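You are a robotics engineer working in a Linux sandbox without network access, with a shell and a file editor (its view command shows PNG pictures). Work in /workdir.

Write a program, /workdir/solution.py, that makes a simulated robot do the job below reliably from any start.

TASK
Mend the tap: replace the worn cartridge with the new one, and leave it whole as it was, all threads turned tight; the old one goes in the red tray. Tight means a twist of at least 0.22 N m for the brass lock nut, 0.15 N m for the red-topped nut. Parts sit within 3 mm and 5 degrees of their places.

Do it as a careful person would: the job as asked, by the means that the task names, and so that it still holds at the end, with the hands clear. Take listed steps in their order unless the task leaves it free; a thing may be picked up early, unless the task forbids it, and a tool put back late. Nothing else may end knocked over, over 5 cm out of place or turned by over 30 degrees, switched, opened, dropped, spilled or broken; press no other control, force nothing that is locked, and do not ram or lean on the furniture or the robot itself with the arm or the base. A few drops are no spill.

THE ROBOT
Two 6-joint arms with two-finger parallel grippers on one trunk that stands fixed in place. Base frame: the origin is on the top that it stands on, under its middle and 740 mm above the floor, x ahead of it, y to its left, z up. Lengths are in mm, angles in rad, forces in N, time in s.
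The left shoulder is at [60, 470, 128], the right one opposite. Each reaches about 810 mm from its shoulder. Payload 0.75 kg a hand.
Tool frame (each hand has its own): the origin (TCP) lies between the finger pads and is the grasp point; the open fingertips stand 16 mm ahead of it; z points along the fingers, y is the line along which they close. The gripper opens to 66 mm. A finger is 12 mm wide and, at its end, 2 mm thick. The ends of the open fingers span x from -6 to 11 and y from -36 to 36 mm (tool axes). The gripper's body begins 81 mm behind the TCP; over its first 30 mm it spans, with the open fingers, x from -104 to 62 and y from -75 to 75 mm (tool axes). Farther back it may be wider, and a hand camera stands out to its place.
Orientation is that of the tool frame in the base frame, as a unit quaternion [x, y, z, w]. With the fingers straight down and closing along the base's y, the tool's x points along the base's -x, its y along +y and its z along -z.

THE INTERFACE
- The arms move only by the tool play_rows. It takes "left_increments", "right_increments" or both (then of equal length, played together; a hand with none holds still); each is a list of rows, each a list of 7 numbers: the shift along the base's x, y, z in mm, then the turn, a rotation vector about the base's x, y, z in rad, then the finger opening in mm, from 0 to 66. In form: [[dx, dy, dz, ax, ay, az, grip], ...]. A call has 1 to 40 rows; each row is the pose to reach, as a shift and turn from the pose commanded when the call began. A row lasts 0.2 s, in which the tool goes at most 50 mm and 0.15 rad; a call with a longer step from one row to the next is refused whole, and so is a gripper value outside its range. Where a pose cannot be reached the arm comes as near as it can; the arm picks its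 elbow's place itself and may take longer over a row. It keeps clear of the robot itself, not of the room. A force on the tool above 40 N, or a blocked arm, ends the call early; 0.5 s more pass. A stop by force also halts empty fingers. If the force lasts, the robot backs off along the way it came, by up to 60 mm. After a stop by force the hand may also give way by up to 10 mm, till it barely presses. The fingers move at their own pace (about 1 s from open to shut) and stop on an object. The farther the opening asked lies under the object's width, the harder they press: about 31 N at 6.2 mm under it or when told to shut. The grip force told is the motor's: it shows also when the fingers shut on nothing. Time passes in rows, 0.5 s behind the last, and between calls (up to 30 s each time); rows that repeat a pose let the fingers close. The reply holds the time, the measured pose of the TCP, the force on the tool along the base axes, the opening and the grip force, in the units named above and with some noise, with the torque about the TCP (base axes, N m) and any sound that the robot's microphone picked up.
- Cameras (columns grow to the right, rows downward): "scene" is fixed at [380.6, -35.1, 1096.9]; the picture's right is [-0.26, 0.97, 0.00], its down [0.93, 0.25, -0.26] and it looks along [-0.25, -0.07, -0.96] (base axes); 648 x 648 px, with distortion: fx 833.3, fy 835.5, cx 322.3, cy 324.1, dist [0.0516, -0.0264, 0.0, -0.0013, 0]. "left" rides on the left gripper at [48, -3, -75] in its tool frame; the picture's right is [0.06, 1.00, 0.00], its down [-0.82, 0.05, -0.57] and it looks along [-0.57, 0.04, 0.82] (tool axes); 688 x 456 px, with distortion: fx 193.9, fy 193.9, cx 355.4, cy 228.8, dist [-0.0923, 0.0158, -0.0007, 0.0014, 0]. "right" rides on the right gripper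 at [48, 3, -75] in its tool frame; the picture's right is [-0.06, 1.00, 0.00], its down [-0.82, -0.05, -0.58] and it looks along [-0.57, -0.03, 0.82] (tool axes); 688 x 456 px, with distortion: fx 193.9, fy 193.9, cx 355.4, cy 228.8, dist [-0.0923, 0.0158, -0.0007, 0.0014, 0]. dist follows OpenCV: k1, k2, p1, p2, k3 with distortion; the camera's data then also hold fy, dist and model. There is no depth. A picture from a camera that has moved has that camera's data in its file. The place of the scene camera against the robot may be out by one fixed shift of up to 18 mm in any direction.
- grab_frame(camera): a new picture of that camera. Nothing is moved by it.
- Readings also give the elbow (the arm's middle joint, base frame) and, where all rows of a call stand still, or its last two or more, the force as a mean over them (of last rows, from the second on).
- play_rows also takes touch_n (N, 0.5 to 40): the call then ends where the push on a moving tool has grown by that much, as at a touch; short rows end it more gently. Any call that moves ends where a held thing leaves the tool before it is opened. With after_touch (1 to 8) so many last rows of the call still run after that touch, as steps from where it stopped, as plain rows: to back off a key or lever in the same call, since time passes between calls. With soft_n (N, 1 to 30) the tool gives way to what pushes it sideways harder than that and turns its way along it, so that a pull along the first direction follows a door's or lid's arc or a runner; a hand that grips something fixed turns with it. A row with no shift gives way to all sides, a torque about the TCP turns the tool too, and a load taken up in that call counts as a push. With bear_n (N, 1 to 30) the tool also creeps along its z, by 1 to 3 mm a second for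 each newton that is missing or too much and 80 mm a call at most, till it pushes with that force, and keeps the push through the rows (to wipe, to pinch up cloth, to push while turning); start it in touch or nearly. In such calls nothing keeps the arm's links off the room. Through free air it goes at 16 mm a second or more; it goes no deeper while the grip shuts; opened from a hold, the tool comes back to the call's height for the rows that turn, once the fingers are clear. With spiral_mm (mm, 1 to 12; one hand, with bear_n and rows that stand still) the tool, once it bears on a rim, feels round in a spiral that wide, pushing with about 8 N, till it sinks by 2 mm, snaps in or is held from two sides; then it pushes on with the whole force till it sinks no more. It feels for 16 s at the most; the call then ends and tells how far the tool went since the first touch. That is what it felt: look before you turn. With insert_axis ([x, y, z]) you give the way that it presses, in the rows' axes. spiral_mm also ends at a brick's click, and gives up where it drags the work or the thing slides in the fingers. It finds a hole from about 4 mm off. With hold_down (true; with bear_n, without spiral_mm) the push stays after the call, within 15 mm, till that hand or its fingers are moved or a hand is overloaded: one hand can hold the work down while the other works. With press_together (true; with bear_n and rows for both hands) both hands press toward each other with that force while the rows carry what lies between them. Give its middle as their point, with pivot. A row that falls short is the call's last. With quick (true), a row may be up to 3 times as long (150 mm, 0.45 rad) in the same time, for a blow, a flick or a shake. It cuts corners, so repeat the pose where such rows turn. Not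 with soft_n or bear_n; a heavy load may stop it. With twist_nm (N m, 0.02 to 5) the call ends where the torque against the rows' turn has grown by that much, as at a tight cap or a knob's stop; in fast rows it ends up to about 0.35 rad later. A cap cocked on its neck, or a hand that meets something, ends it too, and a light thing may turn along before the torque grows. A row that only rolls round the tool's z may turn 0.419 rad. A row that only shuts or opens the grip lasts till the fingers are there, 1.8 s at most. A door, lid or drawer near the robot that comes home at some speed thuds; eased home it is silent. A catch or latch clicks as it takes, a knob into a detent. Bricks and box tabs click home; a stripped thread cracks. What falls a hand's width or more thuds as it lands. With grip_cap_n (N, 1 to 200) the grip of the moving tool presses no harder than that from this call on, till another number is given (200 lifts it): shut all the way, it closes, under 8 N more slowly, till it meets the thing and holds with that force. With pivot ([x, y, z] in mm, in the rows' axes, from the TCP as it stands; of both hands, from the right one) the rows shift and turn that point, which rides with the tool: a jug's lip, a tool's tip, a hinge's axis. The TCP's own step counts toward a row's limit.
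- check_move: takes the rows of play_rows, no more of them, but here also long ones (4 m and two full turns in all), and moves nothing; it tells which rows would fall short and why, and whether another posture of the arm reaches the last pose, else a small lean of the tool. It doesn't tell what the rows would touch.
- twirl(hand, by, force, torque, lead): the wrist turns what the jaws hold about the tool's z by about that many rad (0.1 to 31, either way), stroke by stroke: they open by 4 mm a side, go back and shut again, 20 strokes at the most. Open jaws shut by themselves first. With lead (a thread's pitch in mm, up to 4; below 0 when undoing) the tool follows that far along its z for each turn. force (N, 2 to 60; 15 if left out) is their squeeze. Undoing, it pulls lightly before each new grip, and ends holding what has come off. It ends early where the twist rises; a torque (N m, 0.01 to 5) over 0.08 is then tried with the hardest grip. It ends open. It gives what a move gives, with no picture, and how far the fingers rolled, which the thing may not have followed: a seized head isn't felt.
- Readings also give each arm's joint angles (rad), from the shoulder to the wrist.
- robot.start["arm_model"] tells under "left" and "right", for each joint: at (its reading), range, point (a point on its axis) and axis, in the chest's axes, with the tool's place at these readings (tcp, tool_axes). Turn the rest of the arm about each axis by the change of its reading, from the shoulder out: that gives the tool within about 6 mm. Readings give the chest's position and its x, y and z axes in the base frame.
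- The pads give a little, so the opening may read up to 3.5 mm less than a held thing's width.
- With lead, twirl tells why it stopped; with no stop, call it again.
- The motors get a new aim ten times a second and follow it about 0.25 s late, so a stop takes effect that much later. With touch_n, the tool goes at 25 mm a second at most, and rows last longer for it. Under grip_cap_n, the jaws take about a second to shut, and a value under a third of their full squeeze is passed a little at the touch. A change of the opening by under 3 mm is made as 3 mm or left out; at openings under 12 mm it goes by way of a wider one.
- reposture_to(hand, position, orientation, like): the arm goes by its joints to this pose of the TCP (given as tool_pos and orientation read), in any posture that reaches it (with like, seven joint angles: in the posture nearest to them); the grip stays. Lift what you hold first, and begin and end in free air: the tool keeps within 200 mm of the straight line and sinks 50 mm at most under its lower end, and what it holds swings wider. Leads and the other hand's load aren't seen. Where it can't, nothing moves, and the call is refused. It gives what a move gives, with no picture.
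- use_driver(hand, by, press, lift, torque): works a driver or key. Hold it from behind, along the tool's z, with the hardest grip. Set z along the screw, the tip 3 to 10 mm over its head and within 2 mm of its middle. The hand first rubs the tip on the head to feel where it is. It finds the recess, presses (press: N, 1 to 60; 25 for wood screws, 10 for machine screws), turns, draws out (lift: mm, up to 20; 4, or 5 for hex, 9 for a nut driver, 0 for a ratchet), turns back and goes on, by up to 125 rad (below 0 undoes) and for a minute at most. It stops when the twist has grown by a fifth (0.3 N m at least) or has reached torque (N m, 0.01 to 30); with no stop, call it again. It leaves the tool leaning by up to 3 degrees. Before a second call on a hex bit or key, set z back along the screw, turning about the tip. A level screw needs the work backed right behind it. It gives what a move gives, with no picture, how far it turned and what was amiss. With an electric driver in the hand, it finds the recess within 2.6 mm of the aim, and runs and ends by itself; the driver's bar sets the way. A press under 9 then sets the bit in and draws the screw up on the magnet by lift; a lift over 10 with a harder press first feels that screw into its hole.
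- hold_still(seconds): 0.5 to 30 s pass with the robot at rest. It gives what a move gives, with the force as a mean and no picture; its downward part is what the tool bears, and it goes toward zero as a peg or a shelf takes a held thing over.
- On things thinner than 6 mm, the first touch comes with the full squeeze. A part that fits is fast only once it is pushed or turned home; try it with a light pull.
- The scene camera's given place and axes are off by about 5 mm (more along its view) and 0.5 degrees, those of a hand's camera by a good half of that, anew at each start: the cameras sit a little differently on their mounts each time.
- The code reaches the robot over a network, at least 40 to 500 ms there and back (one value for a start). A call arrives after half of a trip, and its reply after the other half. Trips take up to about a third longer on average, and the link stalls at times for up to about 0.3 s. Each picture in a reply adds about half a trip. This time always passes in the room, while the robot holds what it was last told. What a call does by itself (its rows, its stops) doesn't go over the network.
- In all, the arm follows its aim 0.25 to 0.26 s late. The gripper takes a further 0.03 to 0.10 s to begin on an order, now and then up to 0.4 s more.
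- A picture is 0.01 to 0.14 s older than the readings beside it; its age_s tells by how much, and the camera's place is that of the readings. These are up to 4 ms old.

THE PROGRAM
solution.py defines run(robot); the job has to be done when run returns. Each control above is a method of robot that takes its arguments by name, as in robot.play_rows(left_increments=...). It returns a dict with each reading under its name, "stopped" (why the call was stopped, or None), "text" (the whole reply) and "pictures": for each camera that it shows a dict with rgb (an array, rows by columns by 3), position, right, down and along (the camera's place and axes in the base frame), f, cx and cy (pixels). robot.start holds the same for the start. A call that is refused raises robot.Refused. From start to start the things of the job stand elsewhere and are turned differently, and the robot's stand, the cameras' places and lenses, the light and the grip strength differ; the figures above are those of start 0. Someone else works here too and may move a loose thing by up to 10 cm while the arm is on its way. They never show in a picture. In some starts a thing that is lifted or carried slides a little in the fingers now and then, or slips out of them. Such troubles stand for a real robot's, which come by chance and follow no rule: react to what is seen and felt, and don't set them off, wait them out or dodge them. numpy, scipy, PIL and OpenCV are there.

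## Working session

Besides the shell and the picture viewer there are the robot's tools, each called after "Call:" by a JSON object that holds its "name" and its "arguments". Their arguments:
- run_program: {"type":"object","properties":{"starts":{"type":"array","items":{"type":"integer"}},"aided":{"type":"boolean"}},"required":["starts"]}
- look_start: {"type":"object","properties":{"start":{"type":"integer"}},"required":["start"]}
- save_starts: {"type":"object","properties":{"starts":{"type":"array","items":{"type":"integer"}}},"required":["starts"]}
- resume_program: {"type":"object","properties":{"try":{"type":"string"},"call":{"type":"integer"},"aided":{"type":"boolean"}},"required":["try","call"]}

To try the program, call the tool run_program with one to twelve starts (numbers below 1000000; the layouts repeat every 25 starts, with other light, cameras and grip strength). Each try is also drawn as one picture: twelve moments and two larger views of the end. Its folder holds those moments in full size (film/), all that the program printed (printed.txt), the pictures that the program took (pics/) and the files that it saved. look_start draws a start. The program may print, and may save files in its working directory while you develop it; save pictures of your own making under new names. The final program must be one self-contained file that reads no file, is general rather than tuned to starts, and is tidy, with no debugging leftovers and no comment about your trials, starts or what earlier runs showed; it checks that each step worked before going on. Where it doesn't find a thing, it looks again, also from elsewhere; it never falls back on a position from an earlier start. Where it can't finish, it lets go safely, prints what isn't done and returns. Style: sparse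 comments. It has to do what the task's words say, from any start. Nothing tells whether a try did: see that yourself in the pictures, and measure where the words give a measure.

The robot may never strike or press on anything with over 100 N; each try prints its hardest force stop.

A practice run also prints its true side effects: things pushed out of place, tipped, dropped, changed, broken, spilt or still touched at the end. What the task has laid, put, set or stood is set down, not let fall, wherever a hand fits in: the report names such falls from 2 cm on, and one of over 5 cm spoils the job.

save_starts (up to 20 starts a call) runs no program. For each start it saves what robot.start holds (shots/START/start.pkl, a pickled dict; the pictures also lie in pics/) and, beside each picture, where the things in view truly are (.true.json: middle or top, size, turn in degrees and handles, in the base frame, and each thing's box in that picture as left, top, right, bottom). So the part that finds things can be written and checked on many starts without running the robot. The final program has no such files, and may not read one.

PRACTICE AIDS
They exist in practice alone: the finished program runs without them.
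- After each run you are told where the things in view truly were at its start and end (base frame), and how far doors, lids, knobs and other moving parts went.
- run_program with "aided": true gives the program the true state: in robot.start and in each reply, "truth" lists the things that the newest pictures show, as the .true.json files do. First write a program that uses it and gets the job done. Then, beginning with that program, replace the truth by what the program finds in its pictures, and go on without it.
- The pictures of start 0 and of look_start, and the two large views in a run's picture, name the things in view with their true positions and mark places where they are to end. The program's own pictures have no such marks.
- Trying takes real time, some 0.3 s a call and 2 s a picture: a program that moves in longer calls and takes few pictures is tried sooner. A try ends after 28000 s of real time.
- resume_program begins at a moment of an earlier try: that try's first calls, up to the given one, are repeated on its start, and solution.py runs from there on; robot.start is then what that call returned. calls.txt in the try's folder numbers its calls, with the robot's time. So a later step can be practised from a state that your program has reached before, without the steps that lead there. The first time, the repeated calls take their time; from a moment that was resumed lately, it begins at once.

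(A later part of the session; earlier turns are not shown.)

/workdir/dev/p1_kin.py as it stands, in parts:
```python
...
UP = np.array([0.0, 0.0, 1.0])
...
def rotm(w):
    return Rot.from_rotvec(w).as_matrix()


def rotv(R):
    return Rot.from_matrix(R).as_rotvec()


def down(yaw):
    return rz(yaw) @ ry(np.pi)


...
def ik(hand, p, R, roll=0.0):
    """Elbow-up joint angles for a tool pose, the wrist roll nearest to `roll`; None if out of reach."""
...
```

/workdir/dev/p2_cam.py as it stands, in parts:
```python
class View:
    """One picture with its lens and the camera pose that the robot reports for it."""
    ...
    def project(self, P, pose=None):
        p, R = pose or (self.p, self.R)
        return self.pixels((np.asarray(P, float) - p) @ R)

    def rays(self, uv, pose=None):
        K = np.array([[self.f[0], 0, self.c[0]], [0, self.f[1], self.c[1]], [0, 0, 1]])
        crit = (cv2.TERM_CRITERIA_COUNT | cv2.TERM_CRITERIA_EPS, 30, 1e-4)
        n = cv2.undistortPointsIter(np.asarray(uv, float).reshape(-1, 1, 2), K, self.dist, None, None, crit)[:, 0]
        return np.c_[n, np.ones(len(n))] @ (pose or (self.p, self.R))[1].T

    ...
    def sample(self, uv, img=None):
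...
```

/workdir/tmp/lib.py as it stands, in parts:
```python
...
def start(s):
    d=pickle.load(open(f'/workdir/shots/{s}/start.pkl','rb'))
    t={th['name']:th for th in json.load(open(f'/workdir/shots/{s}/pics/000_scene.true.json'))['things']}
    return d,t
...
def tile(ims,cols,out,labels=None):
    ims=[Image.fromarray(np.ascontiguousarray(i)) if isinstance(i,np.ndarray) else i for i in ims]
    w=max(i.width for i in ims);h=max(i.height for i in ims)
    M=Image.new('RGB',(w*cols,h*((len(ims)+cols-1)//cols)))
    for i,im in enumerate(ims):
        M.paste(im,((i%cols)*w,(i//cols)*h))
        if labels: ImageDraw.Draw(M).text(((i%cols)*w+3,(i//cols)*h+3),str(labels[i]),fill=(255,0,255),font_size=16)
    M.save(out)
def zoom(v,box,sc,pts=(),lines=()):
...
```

View /workdir/tmp/a.png

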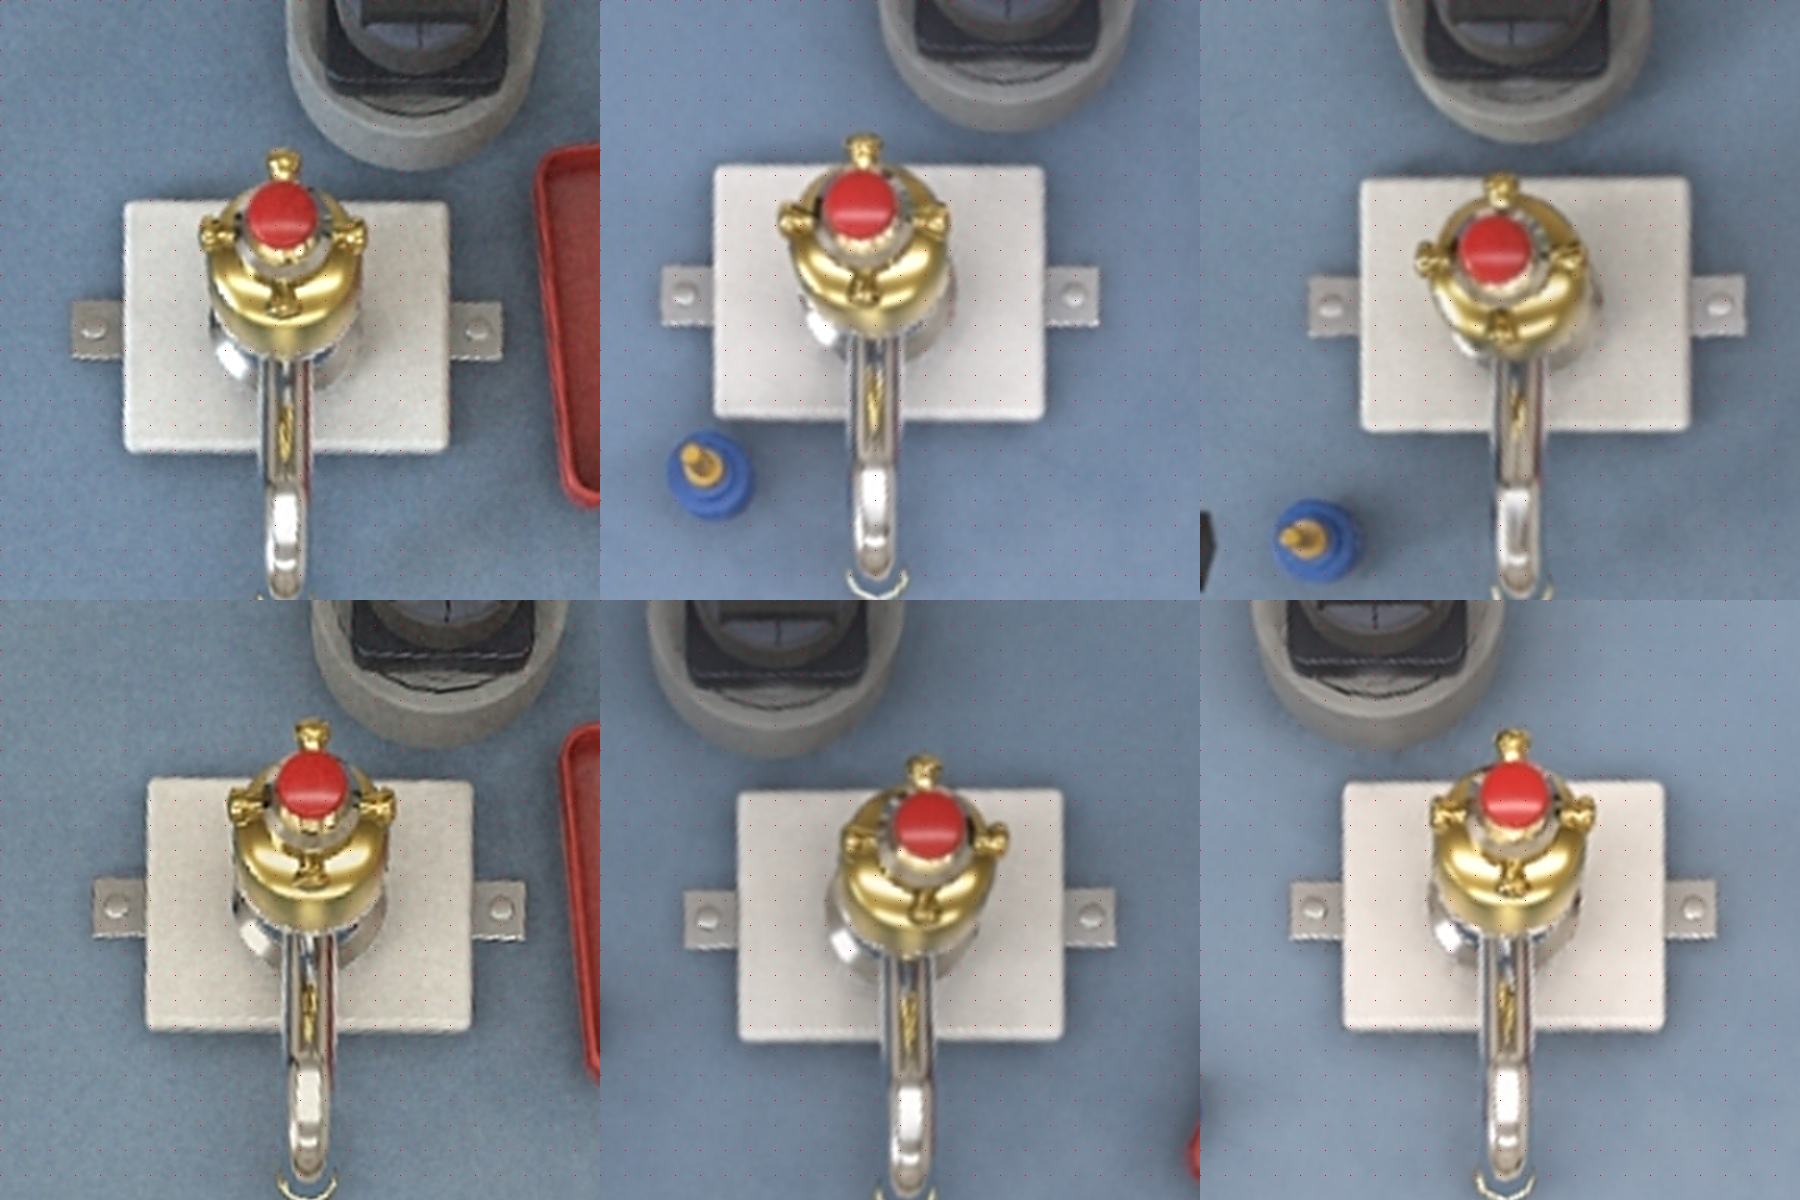

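```bash
cd /workdir && cat >> tmp/lib.py <<'E'
def side(v,c,z0,z1,half,res=0.2,pose=None,grid=10):
    p=(pose or (v.p,v.R))[0]
    n=np.array([c[0]-p[0],c[1]-p[1],0.]);n/=np.linalg.norm(n);t=np.array([n[1],-n[0],0])
    Z,A=np.meshgrid(np.arange(z1,z0,-res),np.arange(-half,half,res),indexing='ij')
    P=np.array([c[0],c[1],0.])+A[...,None]*t+Z[...,None]*UP
    uv=v.project(P,pose).astype(np.float32)
    im=Image.fromarray(cv2.remap(v.rgb,uv[...,0],uv[...,1],cv2.INTER_CUBIC)); dr=ImageDraw.Draw(im)
    for z in range(int(np.ceil(z0/grid))*grid,z1+1,grid):
        dr.text((0,(z1-z)/res-5),str(z),fill=(255,0,0))
        for a in range(-half//grid*grid,half+1,grid):
            x,y=(a+half)/res,(z1-z)/res
            dr.rectangle((x-1,y-1,x,y),fill=(255,0,0) if a else (0,255,0))
    return im
E
cat > tmp/an2.py <<'E'
exec(open('tmp/lib.py').read())
d,t=start(1); v=View(d['pictures']['scene']); T=t['cross handle']['centre']
ims=[side(v,T,-30,200,60),side(v,t['new cartridge']['centre'],-30,200,60)]
d,t=start(19); v=View(d['pictures']['scene']); T=t['cross handle']['centre']
ims+=[side(v,T,-30,200,60)]
tile(ims,3,'tmp/a.png')
E
python3 tmp/an2.py
```

```text
(no output)
```

View /workdir/tmp/a.png

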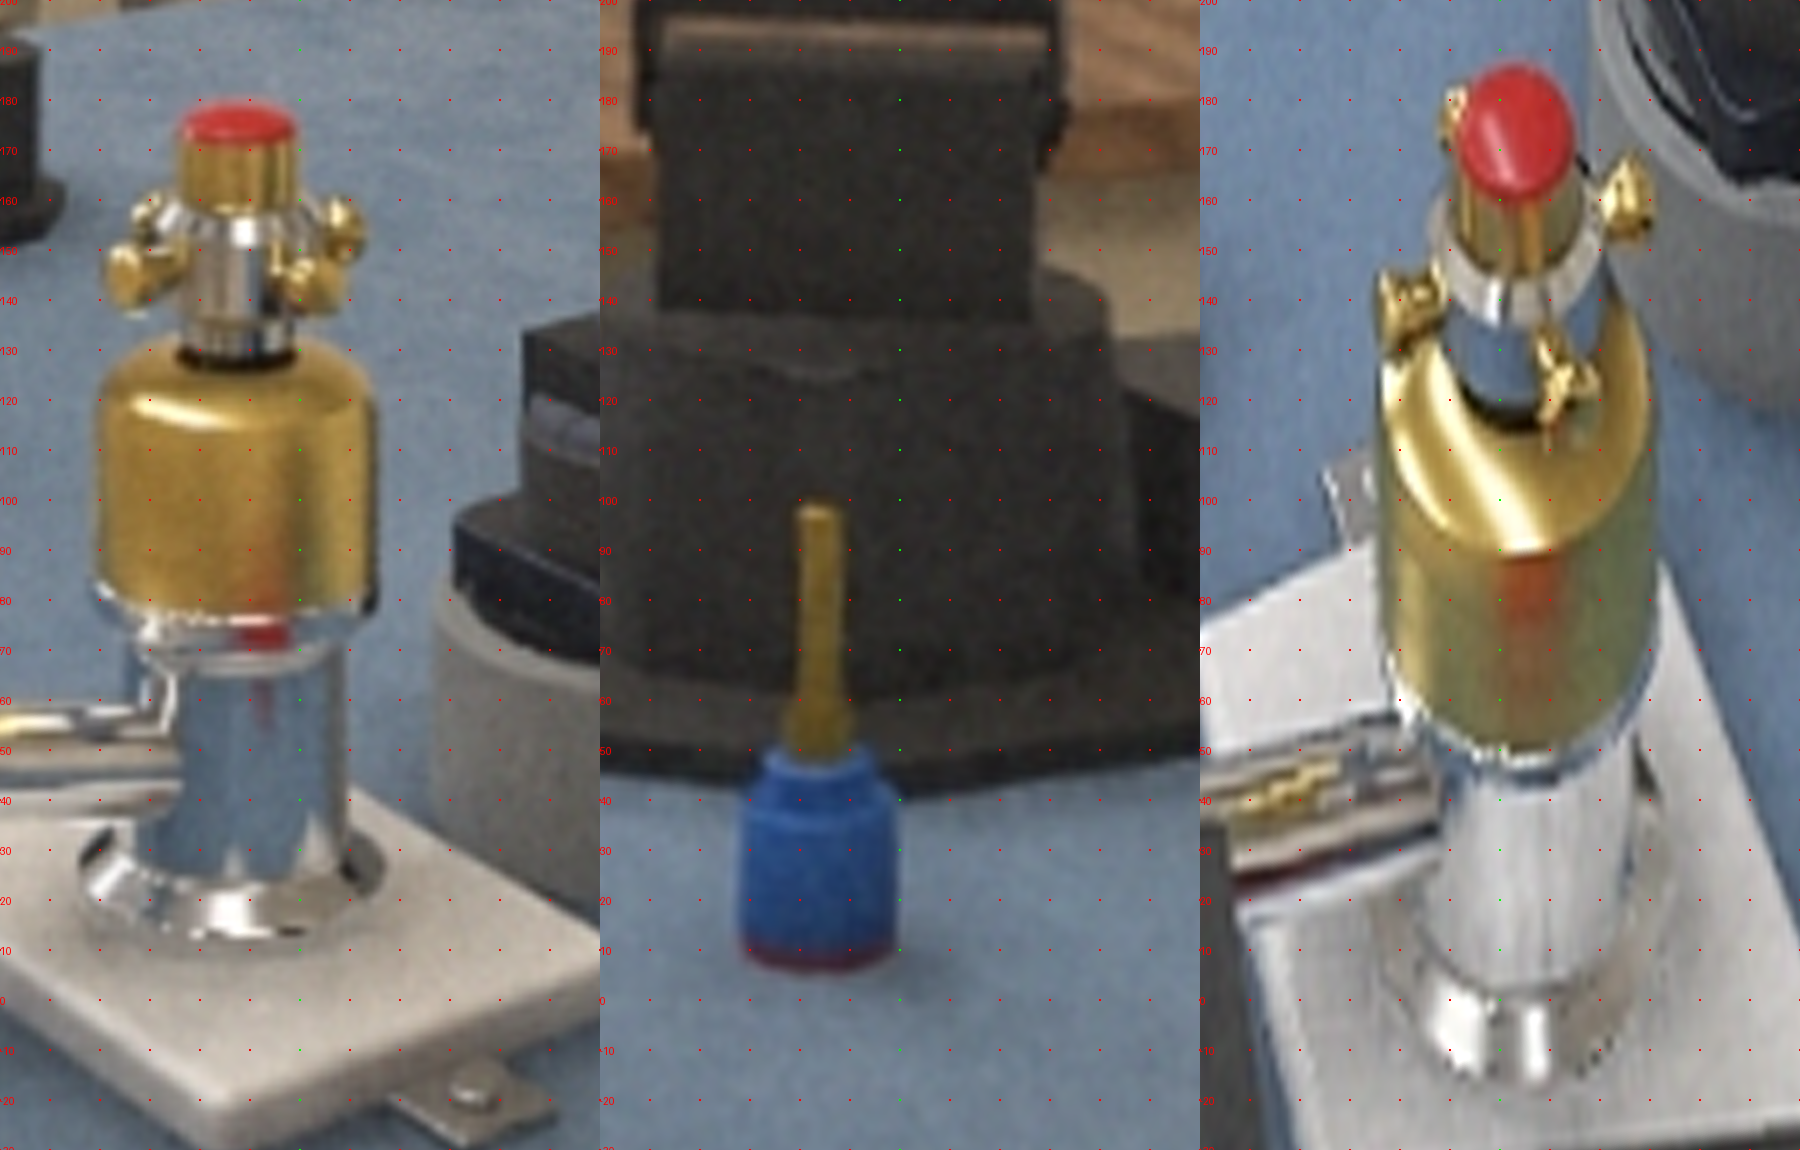

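```bash
cd /workdir && cat > tmp/fit1.py <<'E'
exec(open('tmp/lib.py').read())
def plate_pts(hx=50,hy=65,z=13):
    P=[];N=[]
    for s in (-1,1):
        for y in np.arange(-58,58.1,4):
            if s>0 and abs(y)<14: continue
            P.append([s*hx,y,z]);N.append([s,0,0])
        for x in np.arange(-44,44.1,4):
            if abs(x)<17: continue
            P.append([x,s*hy,z]);N.append([0,s,0])
    return np.array(P,float),np.array(N,float)
def circle(r,z,n=32):
    a=np.arange(n)*2*np.pi/n;N=np.c_[np.cos(a),np.sin(a),0*a]
    return N*r+[0,0,z],N
def table_pts():
    y=np.arange(-300,301,15.)
    return np.c_[0*y+190,y,0*y-1],np.c_[0*y+1,0*y,0*y]
def measure(v,pose,P,N,L,kind):
    uv=v.project(P,pose); t=v.project(P+np.cross(UP,N)*.5,pose)-uv; o=v.project(P+N*.5,pose)-uv
    n=np.c_[t[:,1],-t[:,0]];n/=np.linalg.norm(n,axis=1)[:,None];n*=np.sign((n*o).sum(1))[:,None]
    s=np.arange(-L-3,L+3.01,.25)
    c=v.sample(uv[:,None]+n[:,None]*s[:,None])
    R,G,B=c[...,0],c[...,1],c[...,2]
    blue=(B-R)/(B+R+1); 
    F={'plate':R,'nut':R-G,'table':-R}[kind]
    g=-ndi.gaussian_filter1d(F,3,axis=1,order=1)*4
    i_=np.roll(np.arange(len(s)),10);o_=np.roll(np.arange(len(s)),-10)
    if kind=='plate': ok=(blue[:,o_]>0.09)&(abs(blue[:,i_])<0.09)&(R[:,i_]>R[:,o_]+20)
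    elif kind=='table': ok=(blue[:,i_]>0.09)&(blue[:,o_]<0.03)&(R[:,o_]>R[:,i_]+20)
    else: ok=(R[:,i_]>2*G[:,i_])&(R[:,i_]>90)&(R[:,o_]<1.8*G[:,o_]+20)
    pk=(g>=np.roll(g,1,1))&(g>np.roll(g,-1,1))&ok&(abs(s)<=L)
    k=np.argmax(np.where(pk,g,-1),1);r=np.arange(len(P));k=np.clip(k,1,len(s)-2)
    good=pk[r,k]&(g[r,k]>8)&(uv[:,0]>5)&(uv[:,0]<682)&(uv[:,1]>5)&(uv[:,1]<450)
    a,b,cc=g[r,k-1],g[r,k],g[r,k+1]
    off=s[k]+.25*.5*(a-cc)/np.minimum(a-2*b+cc,-1e-6)
    return good,uv+n*off[:,None],n
def moved(pose,x): return pose[0]+x[:3],rotm(x[3:6])@pose[1]
def red_blob(v,uv):
    c=v.rgb.astype(float);m=(c[...,0]>2.2*c[...,1])&(c[...,0]>90)
    n,lab,st,ce=cv2.connectedComponentsWithStats(m.astype(np.uint8))
    b=[i for i in range(1,n) if 100<st[i,4]<2500]
    return ce[min(b,key=lambda i:np.linalg.norm(ce[i]-uv))]
def fitview(v,T,G=(50,65,13,11.5,166),table=True):
    pose0=(v.p,v.R)
    top=T+[0,0,G[4]]
    uv=red_blob(v,v.project(top)); 
    d=v.rays(uv)[0]; p=top-d*((top[2]-v.p[2])/d[2])
    pose=(p,v.R)
    for L in (16,8,3,2):
        obs=[]
        for kind,(P,N) in [('plate',plate_pts(*G[:3])),('nut',circle(*G[3:5]))]+([('table',table_pts())] if table and L<16 else []):
            good,m,n=measure(v,pose,P+T,N,L if kind!='nut' else min(L,4),kind)
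            obs.append((kind,good,P[good]+T,m[good],n[good]))
        def res(x):
            q=moved(pose,x)
            return np.concatenate([((v.project(P,q)-m)*n).sum(1)/.3 for _,_,P,m,n in obs]+[(q[0]-pose0[0])/15,rotv(q[1]@pose0[1].T)/.08])
        sol=least_squares(res,np.zeros(6),loss='soft_l1',x_scale=[1,1,1,.01,.01,.01])
        pose=moved(pose,sol.x)
    return pose,obs,np.std(sol.fun[:-6])*.3
if __name__=='__main__':
  out={}
  for run in ['005_start0','005_start19','005_start3']:
    log=pickle.load(open(f'runs/{run}/log.pkl','rb'));T=log[0]['T'];ims=[];out[run]=[]
    for e in [e for e in log if e['kind']=='shot'][:-4]:
        v=View(e['pic'])
        try: pose,obs,rms=fitview(v,T)
        except Exception as x: print(x);continue
        out[run].append((e,pose,obs))
        print(run,pose[0]-v.p,np.degrees(rotv(pose[1]@v.R.T)),[len(o[2]) for o in obs],round(rms,2))
        if len(ims)<6: ims.append(zoom(v,(230,60,480,260),2.5,[(o[3],(0,255,0)) for o in obs]+[(v.project(o[2],pose),(255,0,255)) for o in obs]))
    tile(ims,3,f'tmp/f_{run}.png')
  pickle.dump(out,open('tmp/fit1.pkl','wb'))
E
python3 tmp/fit1.py | awk 'NR%3==0'
```

```text
005_start0 [ 7.82 -5.1   2.75] [0.49 2.55 0.19] [36, 29, 21] 0.69
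005_start0 [ 6.83 -6.65  2.96] [0.6  2.74 0.65] [21, 28, 31] 0.56
005_start0 [ 6.76 -6.62  2.16] [0.59 2.61 0.6 ] [34, 28, 31] 0.65
005_start0 [ 8.11 -1.44  2.91] [0.32 2.84 0.36] [34, 30, 34] 0.69
005_start0 [ 6.8  -6.05  3.2 ] [0.55 2.74 0.51] [24, 28, 29] 0.54
005_start0 [8.09 0.81 2.27] [0.11 3.02 0.3 ] [24, 31, 35] 0.57
005_start0 [ 5.98 -1.39  3.1 ] [ 0.54  2.18 -0.31] [42, 31, 18] 0.66
005_start0 [ 8.5  -4.88  4.15] [0.61 2.87 0.58] [23, 29, 16] 0.58
005_start0 [ 8.68 -0.85  1.5 ] [0.13 2.81 0.33] [35, 31, 34] 0.69
005_start0 [ 8.75 -4.19  4.34] [0.45 2.91 0.53] [21, 29, 22] 0.4
005_start0 [ 8.72 -4.35  4.13] [0.46 2.91 0.54] [23, 29, 20] 0.5
005_start0 [ 8.61 -3.55  2.96] [0.36 2.79 0.42] [34, 29, 21] 0.68
005_start0 [ 8.24 -3.83  4.03] [0.43 2.85 0.49] [25, 29, 21] 0.44
005_start19 [ 7.98  7.03 -4.29] [ 0.42  1.8  -2.53] [72, 32, 24] 0.9
005_start19 [ 7.37  9.49 -5.34] [ 0.    1.99 -3.1 ] [50, 32, 35] 0.62
005_start19 [ 7.15  8.71 -5.55] [ 0.04  1.97 -3.04] [53, 32, 35] 0.7
005_start19 [ 8.4   2.14 -4.67] [ 1.37  1.81 -1.9 ] [52, 29, 36] 0.68
005_start19 [ 7.46  9.09 -5.44] [-0.04  1.92 -3.09] [48, 32, 34] 0.57
005_start19 [ 8.73  0.97 -5.37] [ 1.29  1.72 -1.95] [56, 30, 37] 0.72
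005_start19 [ 6.02  3.25 -1.28] [ 0.81  1.2  -1.2 ] [72, 30, 18] 0.86
005_start19 [ 8.07  6.11 -3.61] [ 0.55  1.77 -2.63] [60, 32, 15] 0.75
005_start19 [ 9.06  1.47 -4.85] [ 1.37  1.8  -1.97] [54, 31, 36] 0.66
005_start19 [ 9.13  5.98 -3.79] [ 0.62  1.86 -2.68] [59, 32, 20] 0.69
005_start19 [ 8.56  5.87 -3.96] [ 0.63  1.82 -2.69] [60, 32, 20] 0.72
005_start19 [ 8.86  6.18 -4.29] [ 0.59  1.86 -2.64] [61, 32, 20] 0.74
005_start19 [ 8.77  6.06 -3.68] [ 0.57  1.86 -2.71] [60, 32, 19] 0.74
005_start3 [-7.66  6.16 -7.54] [ 2.57 -1.67  1.22] [58, 30, 23] 0.72
005_start3 [-8.01  5.32 -6.91] [ 2.73 -1.73  1.88] [51, 29, 36] 0.61
005_start3 [-8.14  5.03 -7.16] [ 2.77 -1.75  1.88] [51, 28, 35] 0.67
005_start3 [-7.08  9.2  -9.46] [ 1.36 -1.49  0.75] [46, 32, 36] 0.42
005_start3 [-7.95  5.53 -7.03] [ 2.66 -1.73  1.87] [52, 28, 35] 0.64
005_start3 [-6.83 10.44 -9.67] [ 1.19 -1.37  0.53] [51, 32, 37] 0.58
005_start3 [-9.15  8.08 -7.45] [ 2.04 -1.88  0.06] [73, 32, 22] 0.84
005_start3 [-8.13  6.76 -7.09] [ 2.44 -1.7   0.95] [60, 29, 15] 0.74
005_start3 [-6.78  8.95 -9.5 ] [ 1.67 -1.39  0.73] [59, 32, 36] 0.67
005_start3 [-7.66  7.65 -7.2 ] [ 2.03 -1.57  1.08] [62, 32, 20] 0.69
005_start3 [-7.53  7.31 -7.37] [ 2.15 -1.55  1.07] [61, 31, 19] 0.7
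005_start3 [-7.44  7.76 -7.94] [ 2.03 -1.58  0.91] [60, 32, 20] 0.67
005_start3 [-7.19  7.41 -7.65] [ 2.14 -1.52  1.24] [57, 31, 19] 0.64
```

View /workdir/tmp/f_005_start19.png

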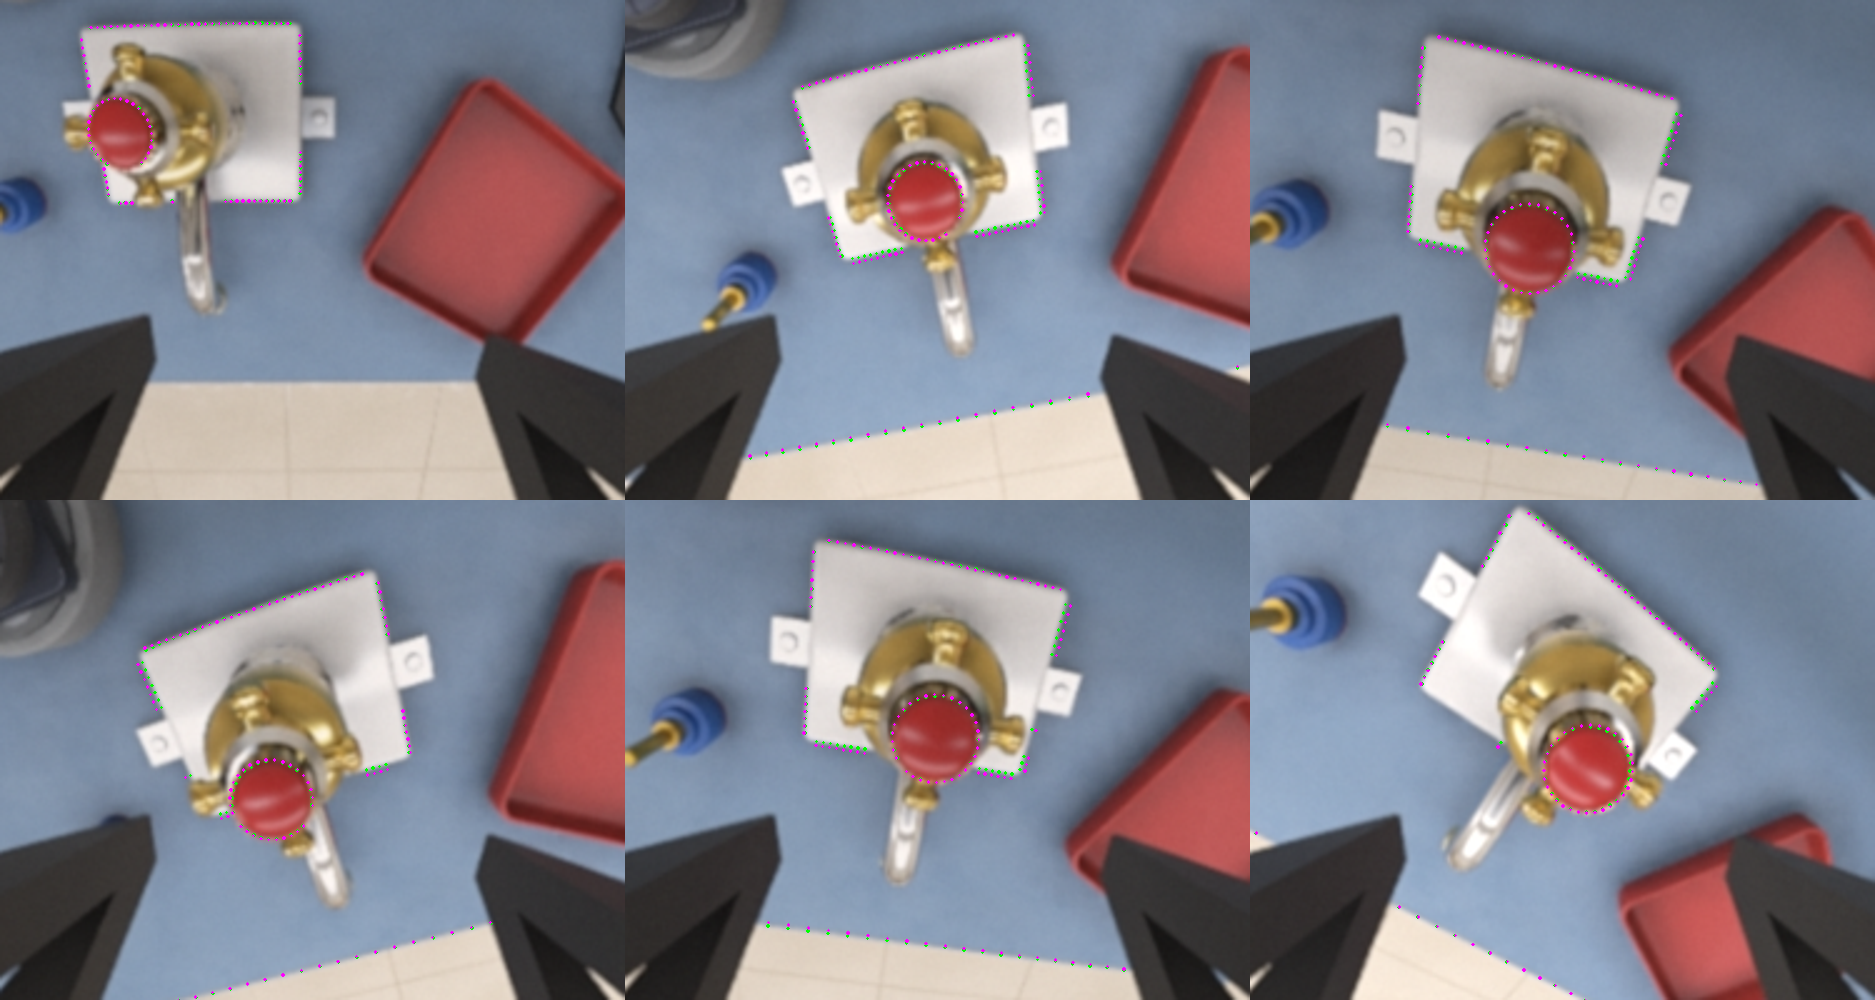

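```bash
cd /workdir && cat > tmp/ba1.py <<'E'
exec(open('tmp/fit1.py').read().split("if __name__")[0])
D=pickle.load(open('tmp/fit1.pkl','rb'))
names='hx hy ox pz rn zn tx'.split()
G0=np.array([50,65,0,13,11.5,166,190.])
def pts(kind,P,G):
    P=P.copy()
    if kind=='plate':
        ex=abs(abs(P[:,0])-50)<1e-6
        P[ex,0]=np.sign(P[ex,0])*G[0]+G[2];P[~ex,1]=np.sign(P[~ex,1])*G[1];P[:,2]=G[3]
    elif kind=='nut': P[:,:2]*=G[4]/11.5;P[:,2]=G[5]
    else: P[:,0]=G[6]
    return P
def mount(e):
    h=e['h'];r=e['r'];v=View(e['pic'])
    p=np.array(r[h+'_tool_pos']);R=Rot.from_quat(r[h+'_orientation']).as_matrix()
    return R.T@(v.p-p),R.T@v.R
for run,items in D.items():
    T=pickle.load(open(f'runs/{run}/log.pkl','rb'))[0]['T'];h=items[0][0]['h']
    ms=[mount(e) for e,_,_ in items]
    mp=np.mean([m[0] for m in ms],0);mR=Rot.from_matrix([m[1] for m in ms]).mean().as_matrix()
    print(run,'mount',mp,np.std([m[0] for m in ms],0),np.degrees(np.std([rotv(m[1]@mR.T) for m in ms],0)));print(np.round(mR,4).tolist())
    vs=[View(e['pic']) for e,_,_ in items]
    qs=[]
    for (e,_,_),v in zip(items,vs):
        R=v.R@mR.T;qs.append(ik(h,v.p-R@mp,R,e['r'][h+'_joint angles'][6]))
    def campose(x,q):
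        p,R=fk(h,q+x[7:13]);return p+R@(mp+x[13:16])+x[19:22],R@rotm(x[16:19])@mR
    def vres(v,obs,pose,G): return np.concatenate([((v.project(pts(k,P-T,G)+T,pose)-m)*n).sum(1)/.2 for k,_,P,m,n in obs])
    def res(x):
        G=G0+x[:7]
        return np.concatenate([vres(v,obs,campose(x,q),G) for (e,_,obs),v,q in zip(items,vs,qs)]+[x[:7]/5,x[7:13]/.04,x[13:16]/3,x[16:19]/.006,x[19:22]/3])
    sol=least_squares(res,np.zeros(22),loss='soft_l1',x_scale=[1]*7+[.01]*6+[1]*3+[.01]*3+[1]*3)
    x=sol.x;G=G0+x[:7]
    print(dict(zip(names,G.round(2))),'dq deg',np.degrees(x[7:13]),'mount',x[13:16],np.degrees(x[16:19]),'base',x[19:22],'rms',np.std(sol.fun[:-22])*.2)
    E=[]
    for (e,_,obs),v,q in zip(items,vs,qs):
        p0=campose(x,q)
        s=least_squares(lambda y:vres(v,obs,moved(p0,y),G),np.zeros(6),loss='soft_l1',x_scale=[1,1,1,.01,.01,.01])
        p1=moved(p0,s.x);tip=lambda c:c[0]-c[1]@mR.T@mp
        E.append(np.r_[tip(p1)-tip(p0),np.degrees(s.x[3:]),np.std(s.fun)*.2])
        if run=='005_start3':print(E[-1],np.array(e['r'][h+'_mean force']),e['r'][h+'_ft_torque'])
    print('std',np.std(E,0),np.mean(E,0))
E
python3 tmp/ba1.py
```

```text
005_start0 mount [ 47.33   3.35 -75.19] [0.3  0.25 0.16] [0.06 0.07 0.04]
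[[-0.0605, -0.8168, -0.5737], [0.9982, -0.0486, -0.0361], [0.0016, -0.5749, 0.8182]]
{'hx': np.float64(49.55), 'hy': np.float64(64.82), 'ox': np.float64(0.6), 'pz': np.float64(13.92), 'rn': np.float64(11.76), 'zn': np.float64(165.89), 'tx': np.float64(199.32)} dq deg [-0.5  -0.79  0.61  1.78 -0.24 -1.19] mount [-2.53 -0.73 -1.16] [-0.19 -0.03 -0.02] base [ 2.09 -0.87  2.9 ] rms 0.21264309352957242
std [0.12 0.25 0.3  0.07 0.03 0.06 0.03] [ 0.02 -0.05  0.01  0.01  0.    0.01  0.16]
005_start19 mount [ 47.54  -3.72 -75.1 ] [0.5  0.22 0.15] [0.06 0.05 0.04]
[[0.0598, -0.8165, -0.5743], [0.9982, 0.049, 0.0343], [0.0001, -0.5753, 0.818]]
{'hx': np.float64(49.48), 'hy': np.float64(64.3), 'ox': np.float64(0.27), 'pz': np.float64(12.61), 'rn': np.float64(11.77), 'zn': np.float64(164.82), 'tx': np.float64(198.48)} dq deg [-0.21 -0.34 -0.06  0.74  1.06 -2.64] mount [-1.29 -0.93  8.17] [-0.24 -0.13  0.05] base [4.11 1.24 3.8 ] rms 0.21863470012938513
std [0.13 0.15 0.18 0.03 0.02 0.06 0.04] [ 0.02 -0.   -0.01 -0.    0.   -0.02  0.17]
005_start3 mount [ 47.17   3.24 -75.17] [0.26 0.32 0.22] [0.06 0.04 0.04]
[[-0.0617, -0.8173, -0.5729], [0.9981, -0.0507, -0.0352], [-0.0002, -0.574, 0.8188]]
{'hx': np.float64(49.39), 'hy': np.float64(64.47), 'ox': np.float64(-1.42), 'pz': np.float64(14.7), 'rn': np.float64(11.81), 'zn': np.float64(167.76), 'tx': np.float64(197.17)} dq deg [ 0.25  0.96 -0.15 -1.95 -2.88 -1.12] mount [ 1.17  0.28 -0.19] [-0.28  0.05 -0.02] base [-12.6   -0.54   6.5 ] rms 0.2306156421564491
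[-0.13  0.01 -0.04  0.08 -0.   -0.08  0.22] [ 3.25 13.01  6.72] [-0.08, 0.12, 0.13]
[ 0.06 -0.04 -0.1   0.    0.01  0.    0.14] [ -1.57 -13.35  -7.46] [0.1, 0.07, -0.12]
[-0.    0.17  0.17 -0.04  0.03 -0.06  0.16] [ 0.8  -1.06  2.3 ] [-0.07, 0.08, 0.14]
[ 0.16  0.03  0.05 -0.03 -0.01 -0.03  0.13] [ -0.7  -10.14  -5.74] [0.11, -0.09, -0.09]
[ 0.18  0.03  0.27  0.    0.01 -0.04  0.16] [ 1.86 15.81  4.7 ] [-0.11, 0.08, 0.15]
[ 0.09 -0.13 -0.29  0.01 -0.04  0.04  0.17] [ 2.57 14.91  4.47] [-0.15, 0.09, 0.11]
[0.11 0.13 0.03 0.02 0.03 0.02 0.13] [ -1.82 -14.44  -7.67] [0.09, -0.06, -0.15]
[ 0.13  0.02  0.14  0.02 -0.    0.01  0.13] [ 1.37 15.52  4.67] [-0.11, -0.06, -0.09]
[ 0.05 -0.06 -0.16  0.04 -0.02  0.05  0.19] [0.94 7.72 2.27] [-0.04, 0.08, 0.13]
[ 0.14  0.11 -0.01 -0.02  0.01 -0.    0.11] [ -2.14 -14.82  -7.6 ] [0.09, -0.07, -0.14]
[-0.27 -0.17 -0.4   0.03 -0.02  0.04  0.22] [ 2.77 14.74  4.31] [-0.11, 0.11, 0.1]
[-0.08  0.11 -0.16 -0.01 -0.   -0.02  0.11] [-1.88 -8.25 -5.28] [0.07, -0.12, -0.12]
[ 0.03 -0.01  0.25  0.01  0.01  0.01  0.16] [ -1.48 -13.04  -6.64] [0.06, -0.05, -0.12]
[-0.08  0.05 -0.13 -0.03 -0.03  0.01  0.34] [ -0.71 -10.13  -4.03] [-0.07, 0.08, 0.11]
[ 0.11 -0.04 -0.16  0.02 -0.02  0.04  0.17] [ 1.67 14.47  3.67] [-0.09, -0.07, -0.1]
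[-0.01 -0.19  0.07 -0.    0.01 -0.    0.12] [ -2.41 -11.09  -4.91] [0.1, -0.07, -0.15]
[-0.39  0.25  0.4  -0.03 -0.04 -0.01  0.17] [1.24 5.61 0.25] [0.0, 0.06, 0.14]
[ 0.03 -0.34 -0.1   0.03 -0.01  0.03  0.13] [ 1.03 15.56  5.18] [-0.11, 0.01, -0.13]
[-0.36  0.2  -0.16 -0.04 -0.05 -0.03  0.12] [ 2.27 14.81  5.01] [-0.09, -0.04, 0.09]
[ 0.07  0.01 -0.17 -0.01  0.01  0.01  0.13] [0.45 0.55 3.26] [-0.12, -0.08, -0.1]
[-0.06 -0.24  0.34  0.02 -0.01 -0.01  0.14] [ -2.58 -15.05  -7.77] [0.09, 0.04, 0.15]
[-0.05  0.33 -0.24 -0.03 -0.04 -0.02  0.11] [ 2.47 15.98  4.3 ] [-0.12, -0.03, 0.11]
[-0.09  0.01 -0.11 -0.02 -0.    0.    0.15] [ 1.56 11.22  3.83] [-0.11, -0.04, -0.08]
[-0.18  0.22 -0.1  -0.03  0.02 -0.12  0.18] [ 1.79 16.08  4.46] [-0.08, -0.05, 0.08]
[-0.08  0.03  0.11  0.02  0.01 -0.2   0.18] [ 1.7  15.11  4.38] [-0.12, -0.06, -0.12]
[-0.08 -0.16 -0.    0.    0.02 -0.03  0.31] [ -2.01 -13.74  -6.98] [0.07, -0.04, 0.09]
[-0.   -0.02  0.25  0.01  0.02  0.01  0.11] [ -1.81 -12.63  -6.05] [-0.04, -0.06, -0.13]
[-0.02 -0.16 -0.17 -0.02  0.   -0.09  0.19] [0.01 5.77 0.24] [-0.06, -0.03, -0.1]
[-0.06 -0.08 -0.17  0.01 -0.   -0.02  0.25] [1.64 7.49 1.69] [-0.07, 0.12, 0.09]
[-0.27  0.01  0.04  0.   -0.06 -0.03  0.21] [1.74 8.7  2.13] [-0.02, 0.11, 0.1]
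[ 0.13 -0.08  0.13  0.03  0.01 -0.05  0.22] [-1.03 -3.91 -3.39] [0.08, 0.03, -0.12]
[ 0.13  0.02  0.24 -0.02  0.   -0.08  0.18] [ -2.02 -13.97  -5.78] [0.1, 0.06, -0.07]
[-0.08  0.1   0.04  0.03  0.02 -0.08  0.2 ] [ 1.06 15.68  4.5 ] [-0.12, 0.05, -0.04]
[ 0.07 -0.17 -0.26  0.01  0.03 -0.09  0.18] [ 0.76 14.65  3.88] [-0.07, 0.04, -0.11]
[ 0.26 -0.08 -0.15  0.02  0.02 -0.    0.16] [ -1.51 -13.43  -5.29] [0.06, 0.0, -0.03]
[-0.17 -0.27 -0.04  0.03 -0.   -0.1   0.16] [ -1.58 -13.13  -5.88] [0.1, 0.02, 0.0]
[ 0.21 -0.04  0.4   0.03  0.03 -0.11  0.19] [-0.06  5.21  3.85] [-0.11, 0.05, -0.08]
[ 0.27  0.    0.01  0.01  0.   -0.03  0.2 ] [0.82 9.13 4.13] [-0.15, 0.05, -0.06]
[ 0.13  0.16 -0.11  0.03  0.04 -0.02  0.22] [ -1.39 -10.03  -5.09] [0.11, -0.01, -0.05]
std [0.16 0.14 0.19 0.03 0.02 0.05 0.05] [-0.   -0.01 -0.01  0.   -0.   -0.03  0.17]
```

```bash
cd /workdir && cat > tmp/an3.py <<'E'
exec(open('tmp/lib.py').read())
np.set_printoptions(precision=1)
for run in ['005_start0','005_start19','005_start3']:
    log=pickle.load(open(f'runs/{run}/log.pkl','rb'));r0=log[0]['r']
    gos=[e for e in log if e['kind']=='go'][1:];h=gos[0]['h']
    R0=Rot.from_quat(r0[h+'_orientation']).as_matrix()
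    Q=[];
    for e in gos:
        r=e['r'];Q.append(ik(h,np.array(r[h+'_tool_pos']),Rot.from_quat(r[h+'_orientation']).as_matrix(),r[h+'_joint angles'][6]))
    Q=np.array(Q)
    QC=np.array([ik(h,e['p'],e['R']@R0.T@down(0),q[5]) for e,q in zip(gos,Q)])
    D=(QC-Q)*1000;dQ=np.diff(Q,axis=0)*1000
    print(run,r0[h+'_tool_pos'],np.degrees(rotv(R0@down(0).T)))
    for j in range(6):
        a=D[1:,j][dQ[:,j]>2.5];b=D[1:,j][dQ[:,j]<-2.5]
        print(j,len(a),len(b),'up',np.percentile(a,[10,50,90]) if len(a) else '','dn',np.percentile(b,[10,50,90]) if len(b) else '')
    if run=='005_start3':
        for k in range(1,28): print(dQ[k-1],D[k])
E
python3 tmp/an3.py
```

```text
005_start0 [329.6, -335.5, 293.9] [-0.6  1.   0.1]
0 22 17 up [2.9 5.9 8.8] dn [-7.5 -5.8 -1.3]
1 20 17 up [-19.2 -10.8  -6.7] dn [-34.3 -30.3 -18.8]
2 33 26 up [13.6 22.9 26.6] dn [-1.8  5.2 14.9]
3 11 12 up [0.1 2.6 6.3] dn [-3.3 -2.3  0.2]
4 31 31 up [-28.3 -22.3 -15.9] dn [-28.4 -23.6 -17.2]
5 22 21 up [ 6.   8.6 12.9] dn [-10.1  -5.9  -1.6]
005_start19 [363.3, 430.2, 294.2] [0.3 1.  0. ]
0 23 17 up [-2.   3.3  6.4] dn [-7.9 -6.8 -2.6]
1 20 19 up [-10.4  -6.4  -2.2] dn [-27.6 -22.2 -17.4]
2 33 28 up [ 8.6 13.3 23.7] dn [-5.3 -0.4  6.8]
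3 9 6 up [0.8 1.8 4.1] dn [-1.4  0.5  1. ]
4 25 29 up [-22.1 -16.2 -11.4] dn [-24.7 -19.  -15.3]
5 23 22 up [ 4.2  7.9 10.8] dn [-10.5  -6.4  -1.3]
005_start3 [272.8, -92.5, 292.7] [-1.   0.6  0.3]
0 21 15 up [2.2 3.1 4.1] dn [-7.8 -5.6 -3.1]
1 19 24 up [-10.3  -5.4  -3.8] dn [-29.8 -25.8 -14.2]
2 38 29 up [12.3 20.6 25.9] dn [ 1.4  5.2 12.3]
3 13 12 up [-0.8  0.6  3.9] dn [-0.8 -0.2  2.2]
4 29 38 up [-27.3 -24.4 -20.5] dn [-29.6 -27.2 -23.3]
5 23 22 up [ 9.9 12.9 15.6] dn [-1.1  3.1  6.2]
[  53.1  154.4 -138.2   -1.5  -20.6 -163.7] [  4.2 -10.2  20.4  -1.3 -36.3   4.4]
[ 31.7  38.2  34.7 -12.6 -84.8 464.4] [  2.9  -5.7  18.5   2.3 -23.5   9. ]
[   9.9   -1.8   -0.5   11.6   18.2 -499.5] [  4.9 -13.4  10.3   0.6 -27.1  -1. ]
[-18.6 -27.8  72.  -10.3 -38.4 437.1] [ -7.4 -27.3  20.5   2.1 -26.2  13.5]
[  7.4 -13.   56.1  -7.6 -36.5 448. ] [  3.6 -29.7  23.8   3.2 -27.3  14.2]
[    0.8    33.3  -211.     22.4   156.7 -1340.2] [ -0.7  -3.9   6.4   5.7 -22.7  -1.1]
[ -17.1   -0.1  155.5   13.4 -134.4 -488.1] [ -5.2 -26.3  19.    0.3 -28.4   0.5]
[  -0.8   -8.2   32.2  -31.4  -29.8 1749.1] [ -1.4 -21.5  21.9  -0.3 -29.2  12.9]
[   -0.5    30.7  -210.7    16.1   163.8 -1003.3] [  0.1 -10.5  15.5   2.1 -25.5   1.1]
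[  15.4  -29.8  233.3  -18.5 -173.3 1288. ] [  2.9 -30.1  21.5  -0.8 -29.   13.7]
[  -12.1    -5.6   -38.7    17.2    22.2 -1328. ] [ -6.9 -12.8   5.1   4.2 -20.8  -2. ]
[  -0.6    4.8 -115.3   12.5  107.4 -429.1] [  4.   -4.7   7.6   0.  -25.4   2.8]
[   1.3   35.8  -62.8  -28.9   30.5 1504.2] [  2.6  -7.9  10.9   0.2 -23.6  13.9]
[   1.   -69.9  260.3   -0.7 -181.   -80.7] [ -1.6 -23.4  18.5   2.7 -26.7  -1.4]
[   -7.8    64.3  -188.8    31.    113.1 -1472. ] [ -2.9  -4.    1.7  -0.6 -21.1   5. ]
[  38.6   -2.   -21.4  -26.4   33.4 1311.7] [  2.9 -23.2  11.1  -0.  -20.2  10.9]
[  -15.3   -48.4    90.4    23.8   -44.7 -1246.1] [ -6.  -26.2  18.    0.8 -23.1   2.5]
[-32.  -10.3  43.7   0.5 -37.8  30.4] [ -3.2 -21.6  12.4  -0.4 -18.2   9.7]
[  17.3   12.6   28.8    5.9  -55.7 -163.4] [  4.1  -7.3  25.9  -3.5 -29.6  -0. ]
[  -4.    79.4 -276.3  -11.8  206.1  459.8] [ -7.2 -14.1  23.4  -0.3 -33.8  11.9]
[  18.4  -44.9  228.1    1.7 -171.8   59.5] [  2.3 -24.   11.3  -3.2 -23.3   8.2]
[   3.8   -0.8    0.5    1.5   -5.6 -361.3] [  3.4 -18.2  11.5   2.5 -20.9  -0.8]
[ -0.2  -4.6   9.4 -13.1  -1.1 984.5] [  0.6 -25.4  18.2  -4.2 -24.8  12.8]
[  7.2 -41.8  24.4  -2.2  17.1 -27.2] [  3.8 -23.5  11.8  -1.4 -20.4   3.9]
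[ -13.    25.1 -120.6  -10.7   96.   603.4] [ -5.2  -7.4  10.6  -0.2 -27.2  14.4]
[    1.     38.9   -46.     21.1    -3.4 -1184.2] [ -3.5  -7.7  11.5   0.1 -27.5   0.5]
[   2.5  -43.5  176.4  -10.7 -123.1  531.5] [  3.9 -24.9  16.4  -0.3 -23.7  16. ]
```

```bash
cd /workdir && cat > tmp/an4.py <<'E'
exec(open('tmp/lib.py').read())
log=pickle.load(open(f'runs/005_start19/log.pkl','rb'))
sh=[e for e in log if e['kind']=='shot']
ims=[];lab=[]
for e in sh[17:21]:
    v=View(e['pic']); 
    im=(255*(v.rgb/255.)**0.6).astype(np.uint8)
    ims.append(zoom(im,(250,150,460,290),4.2));lab.append(e['r']['left_opening'])
tile(ims,2,'tmp/a.png',lab)
E
python3 tmp/an4.py
```

```text
(no output)
```

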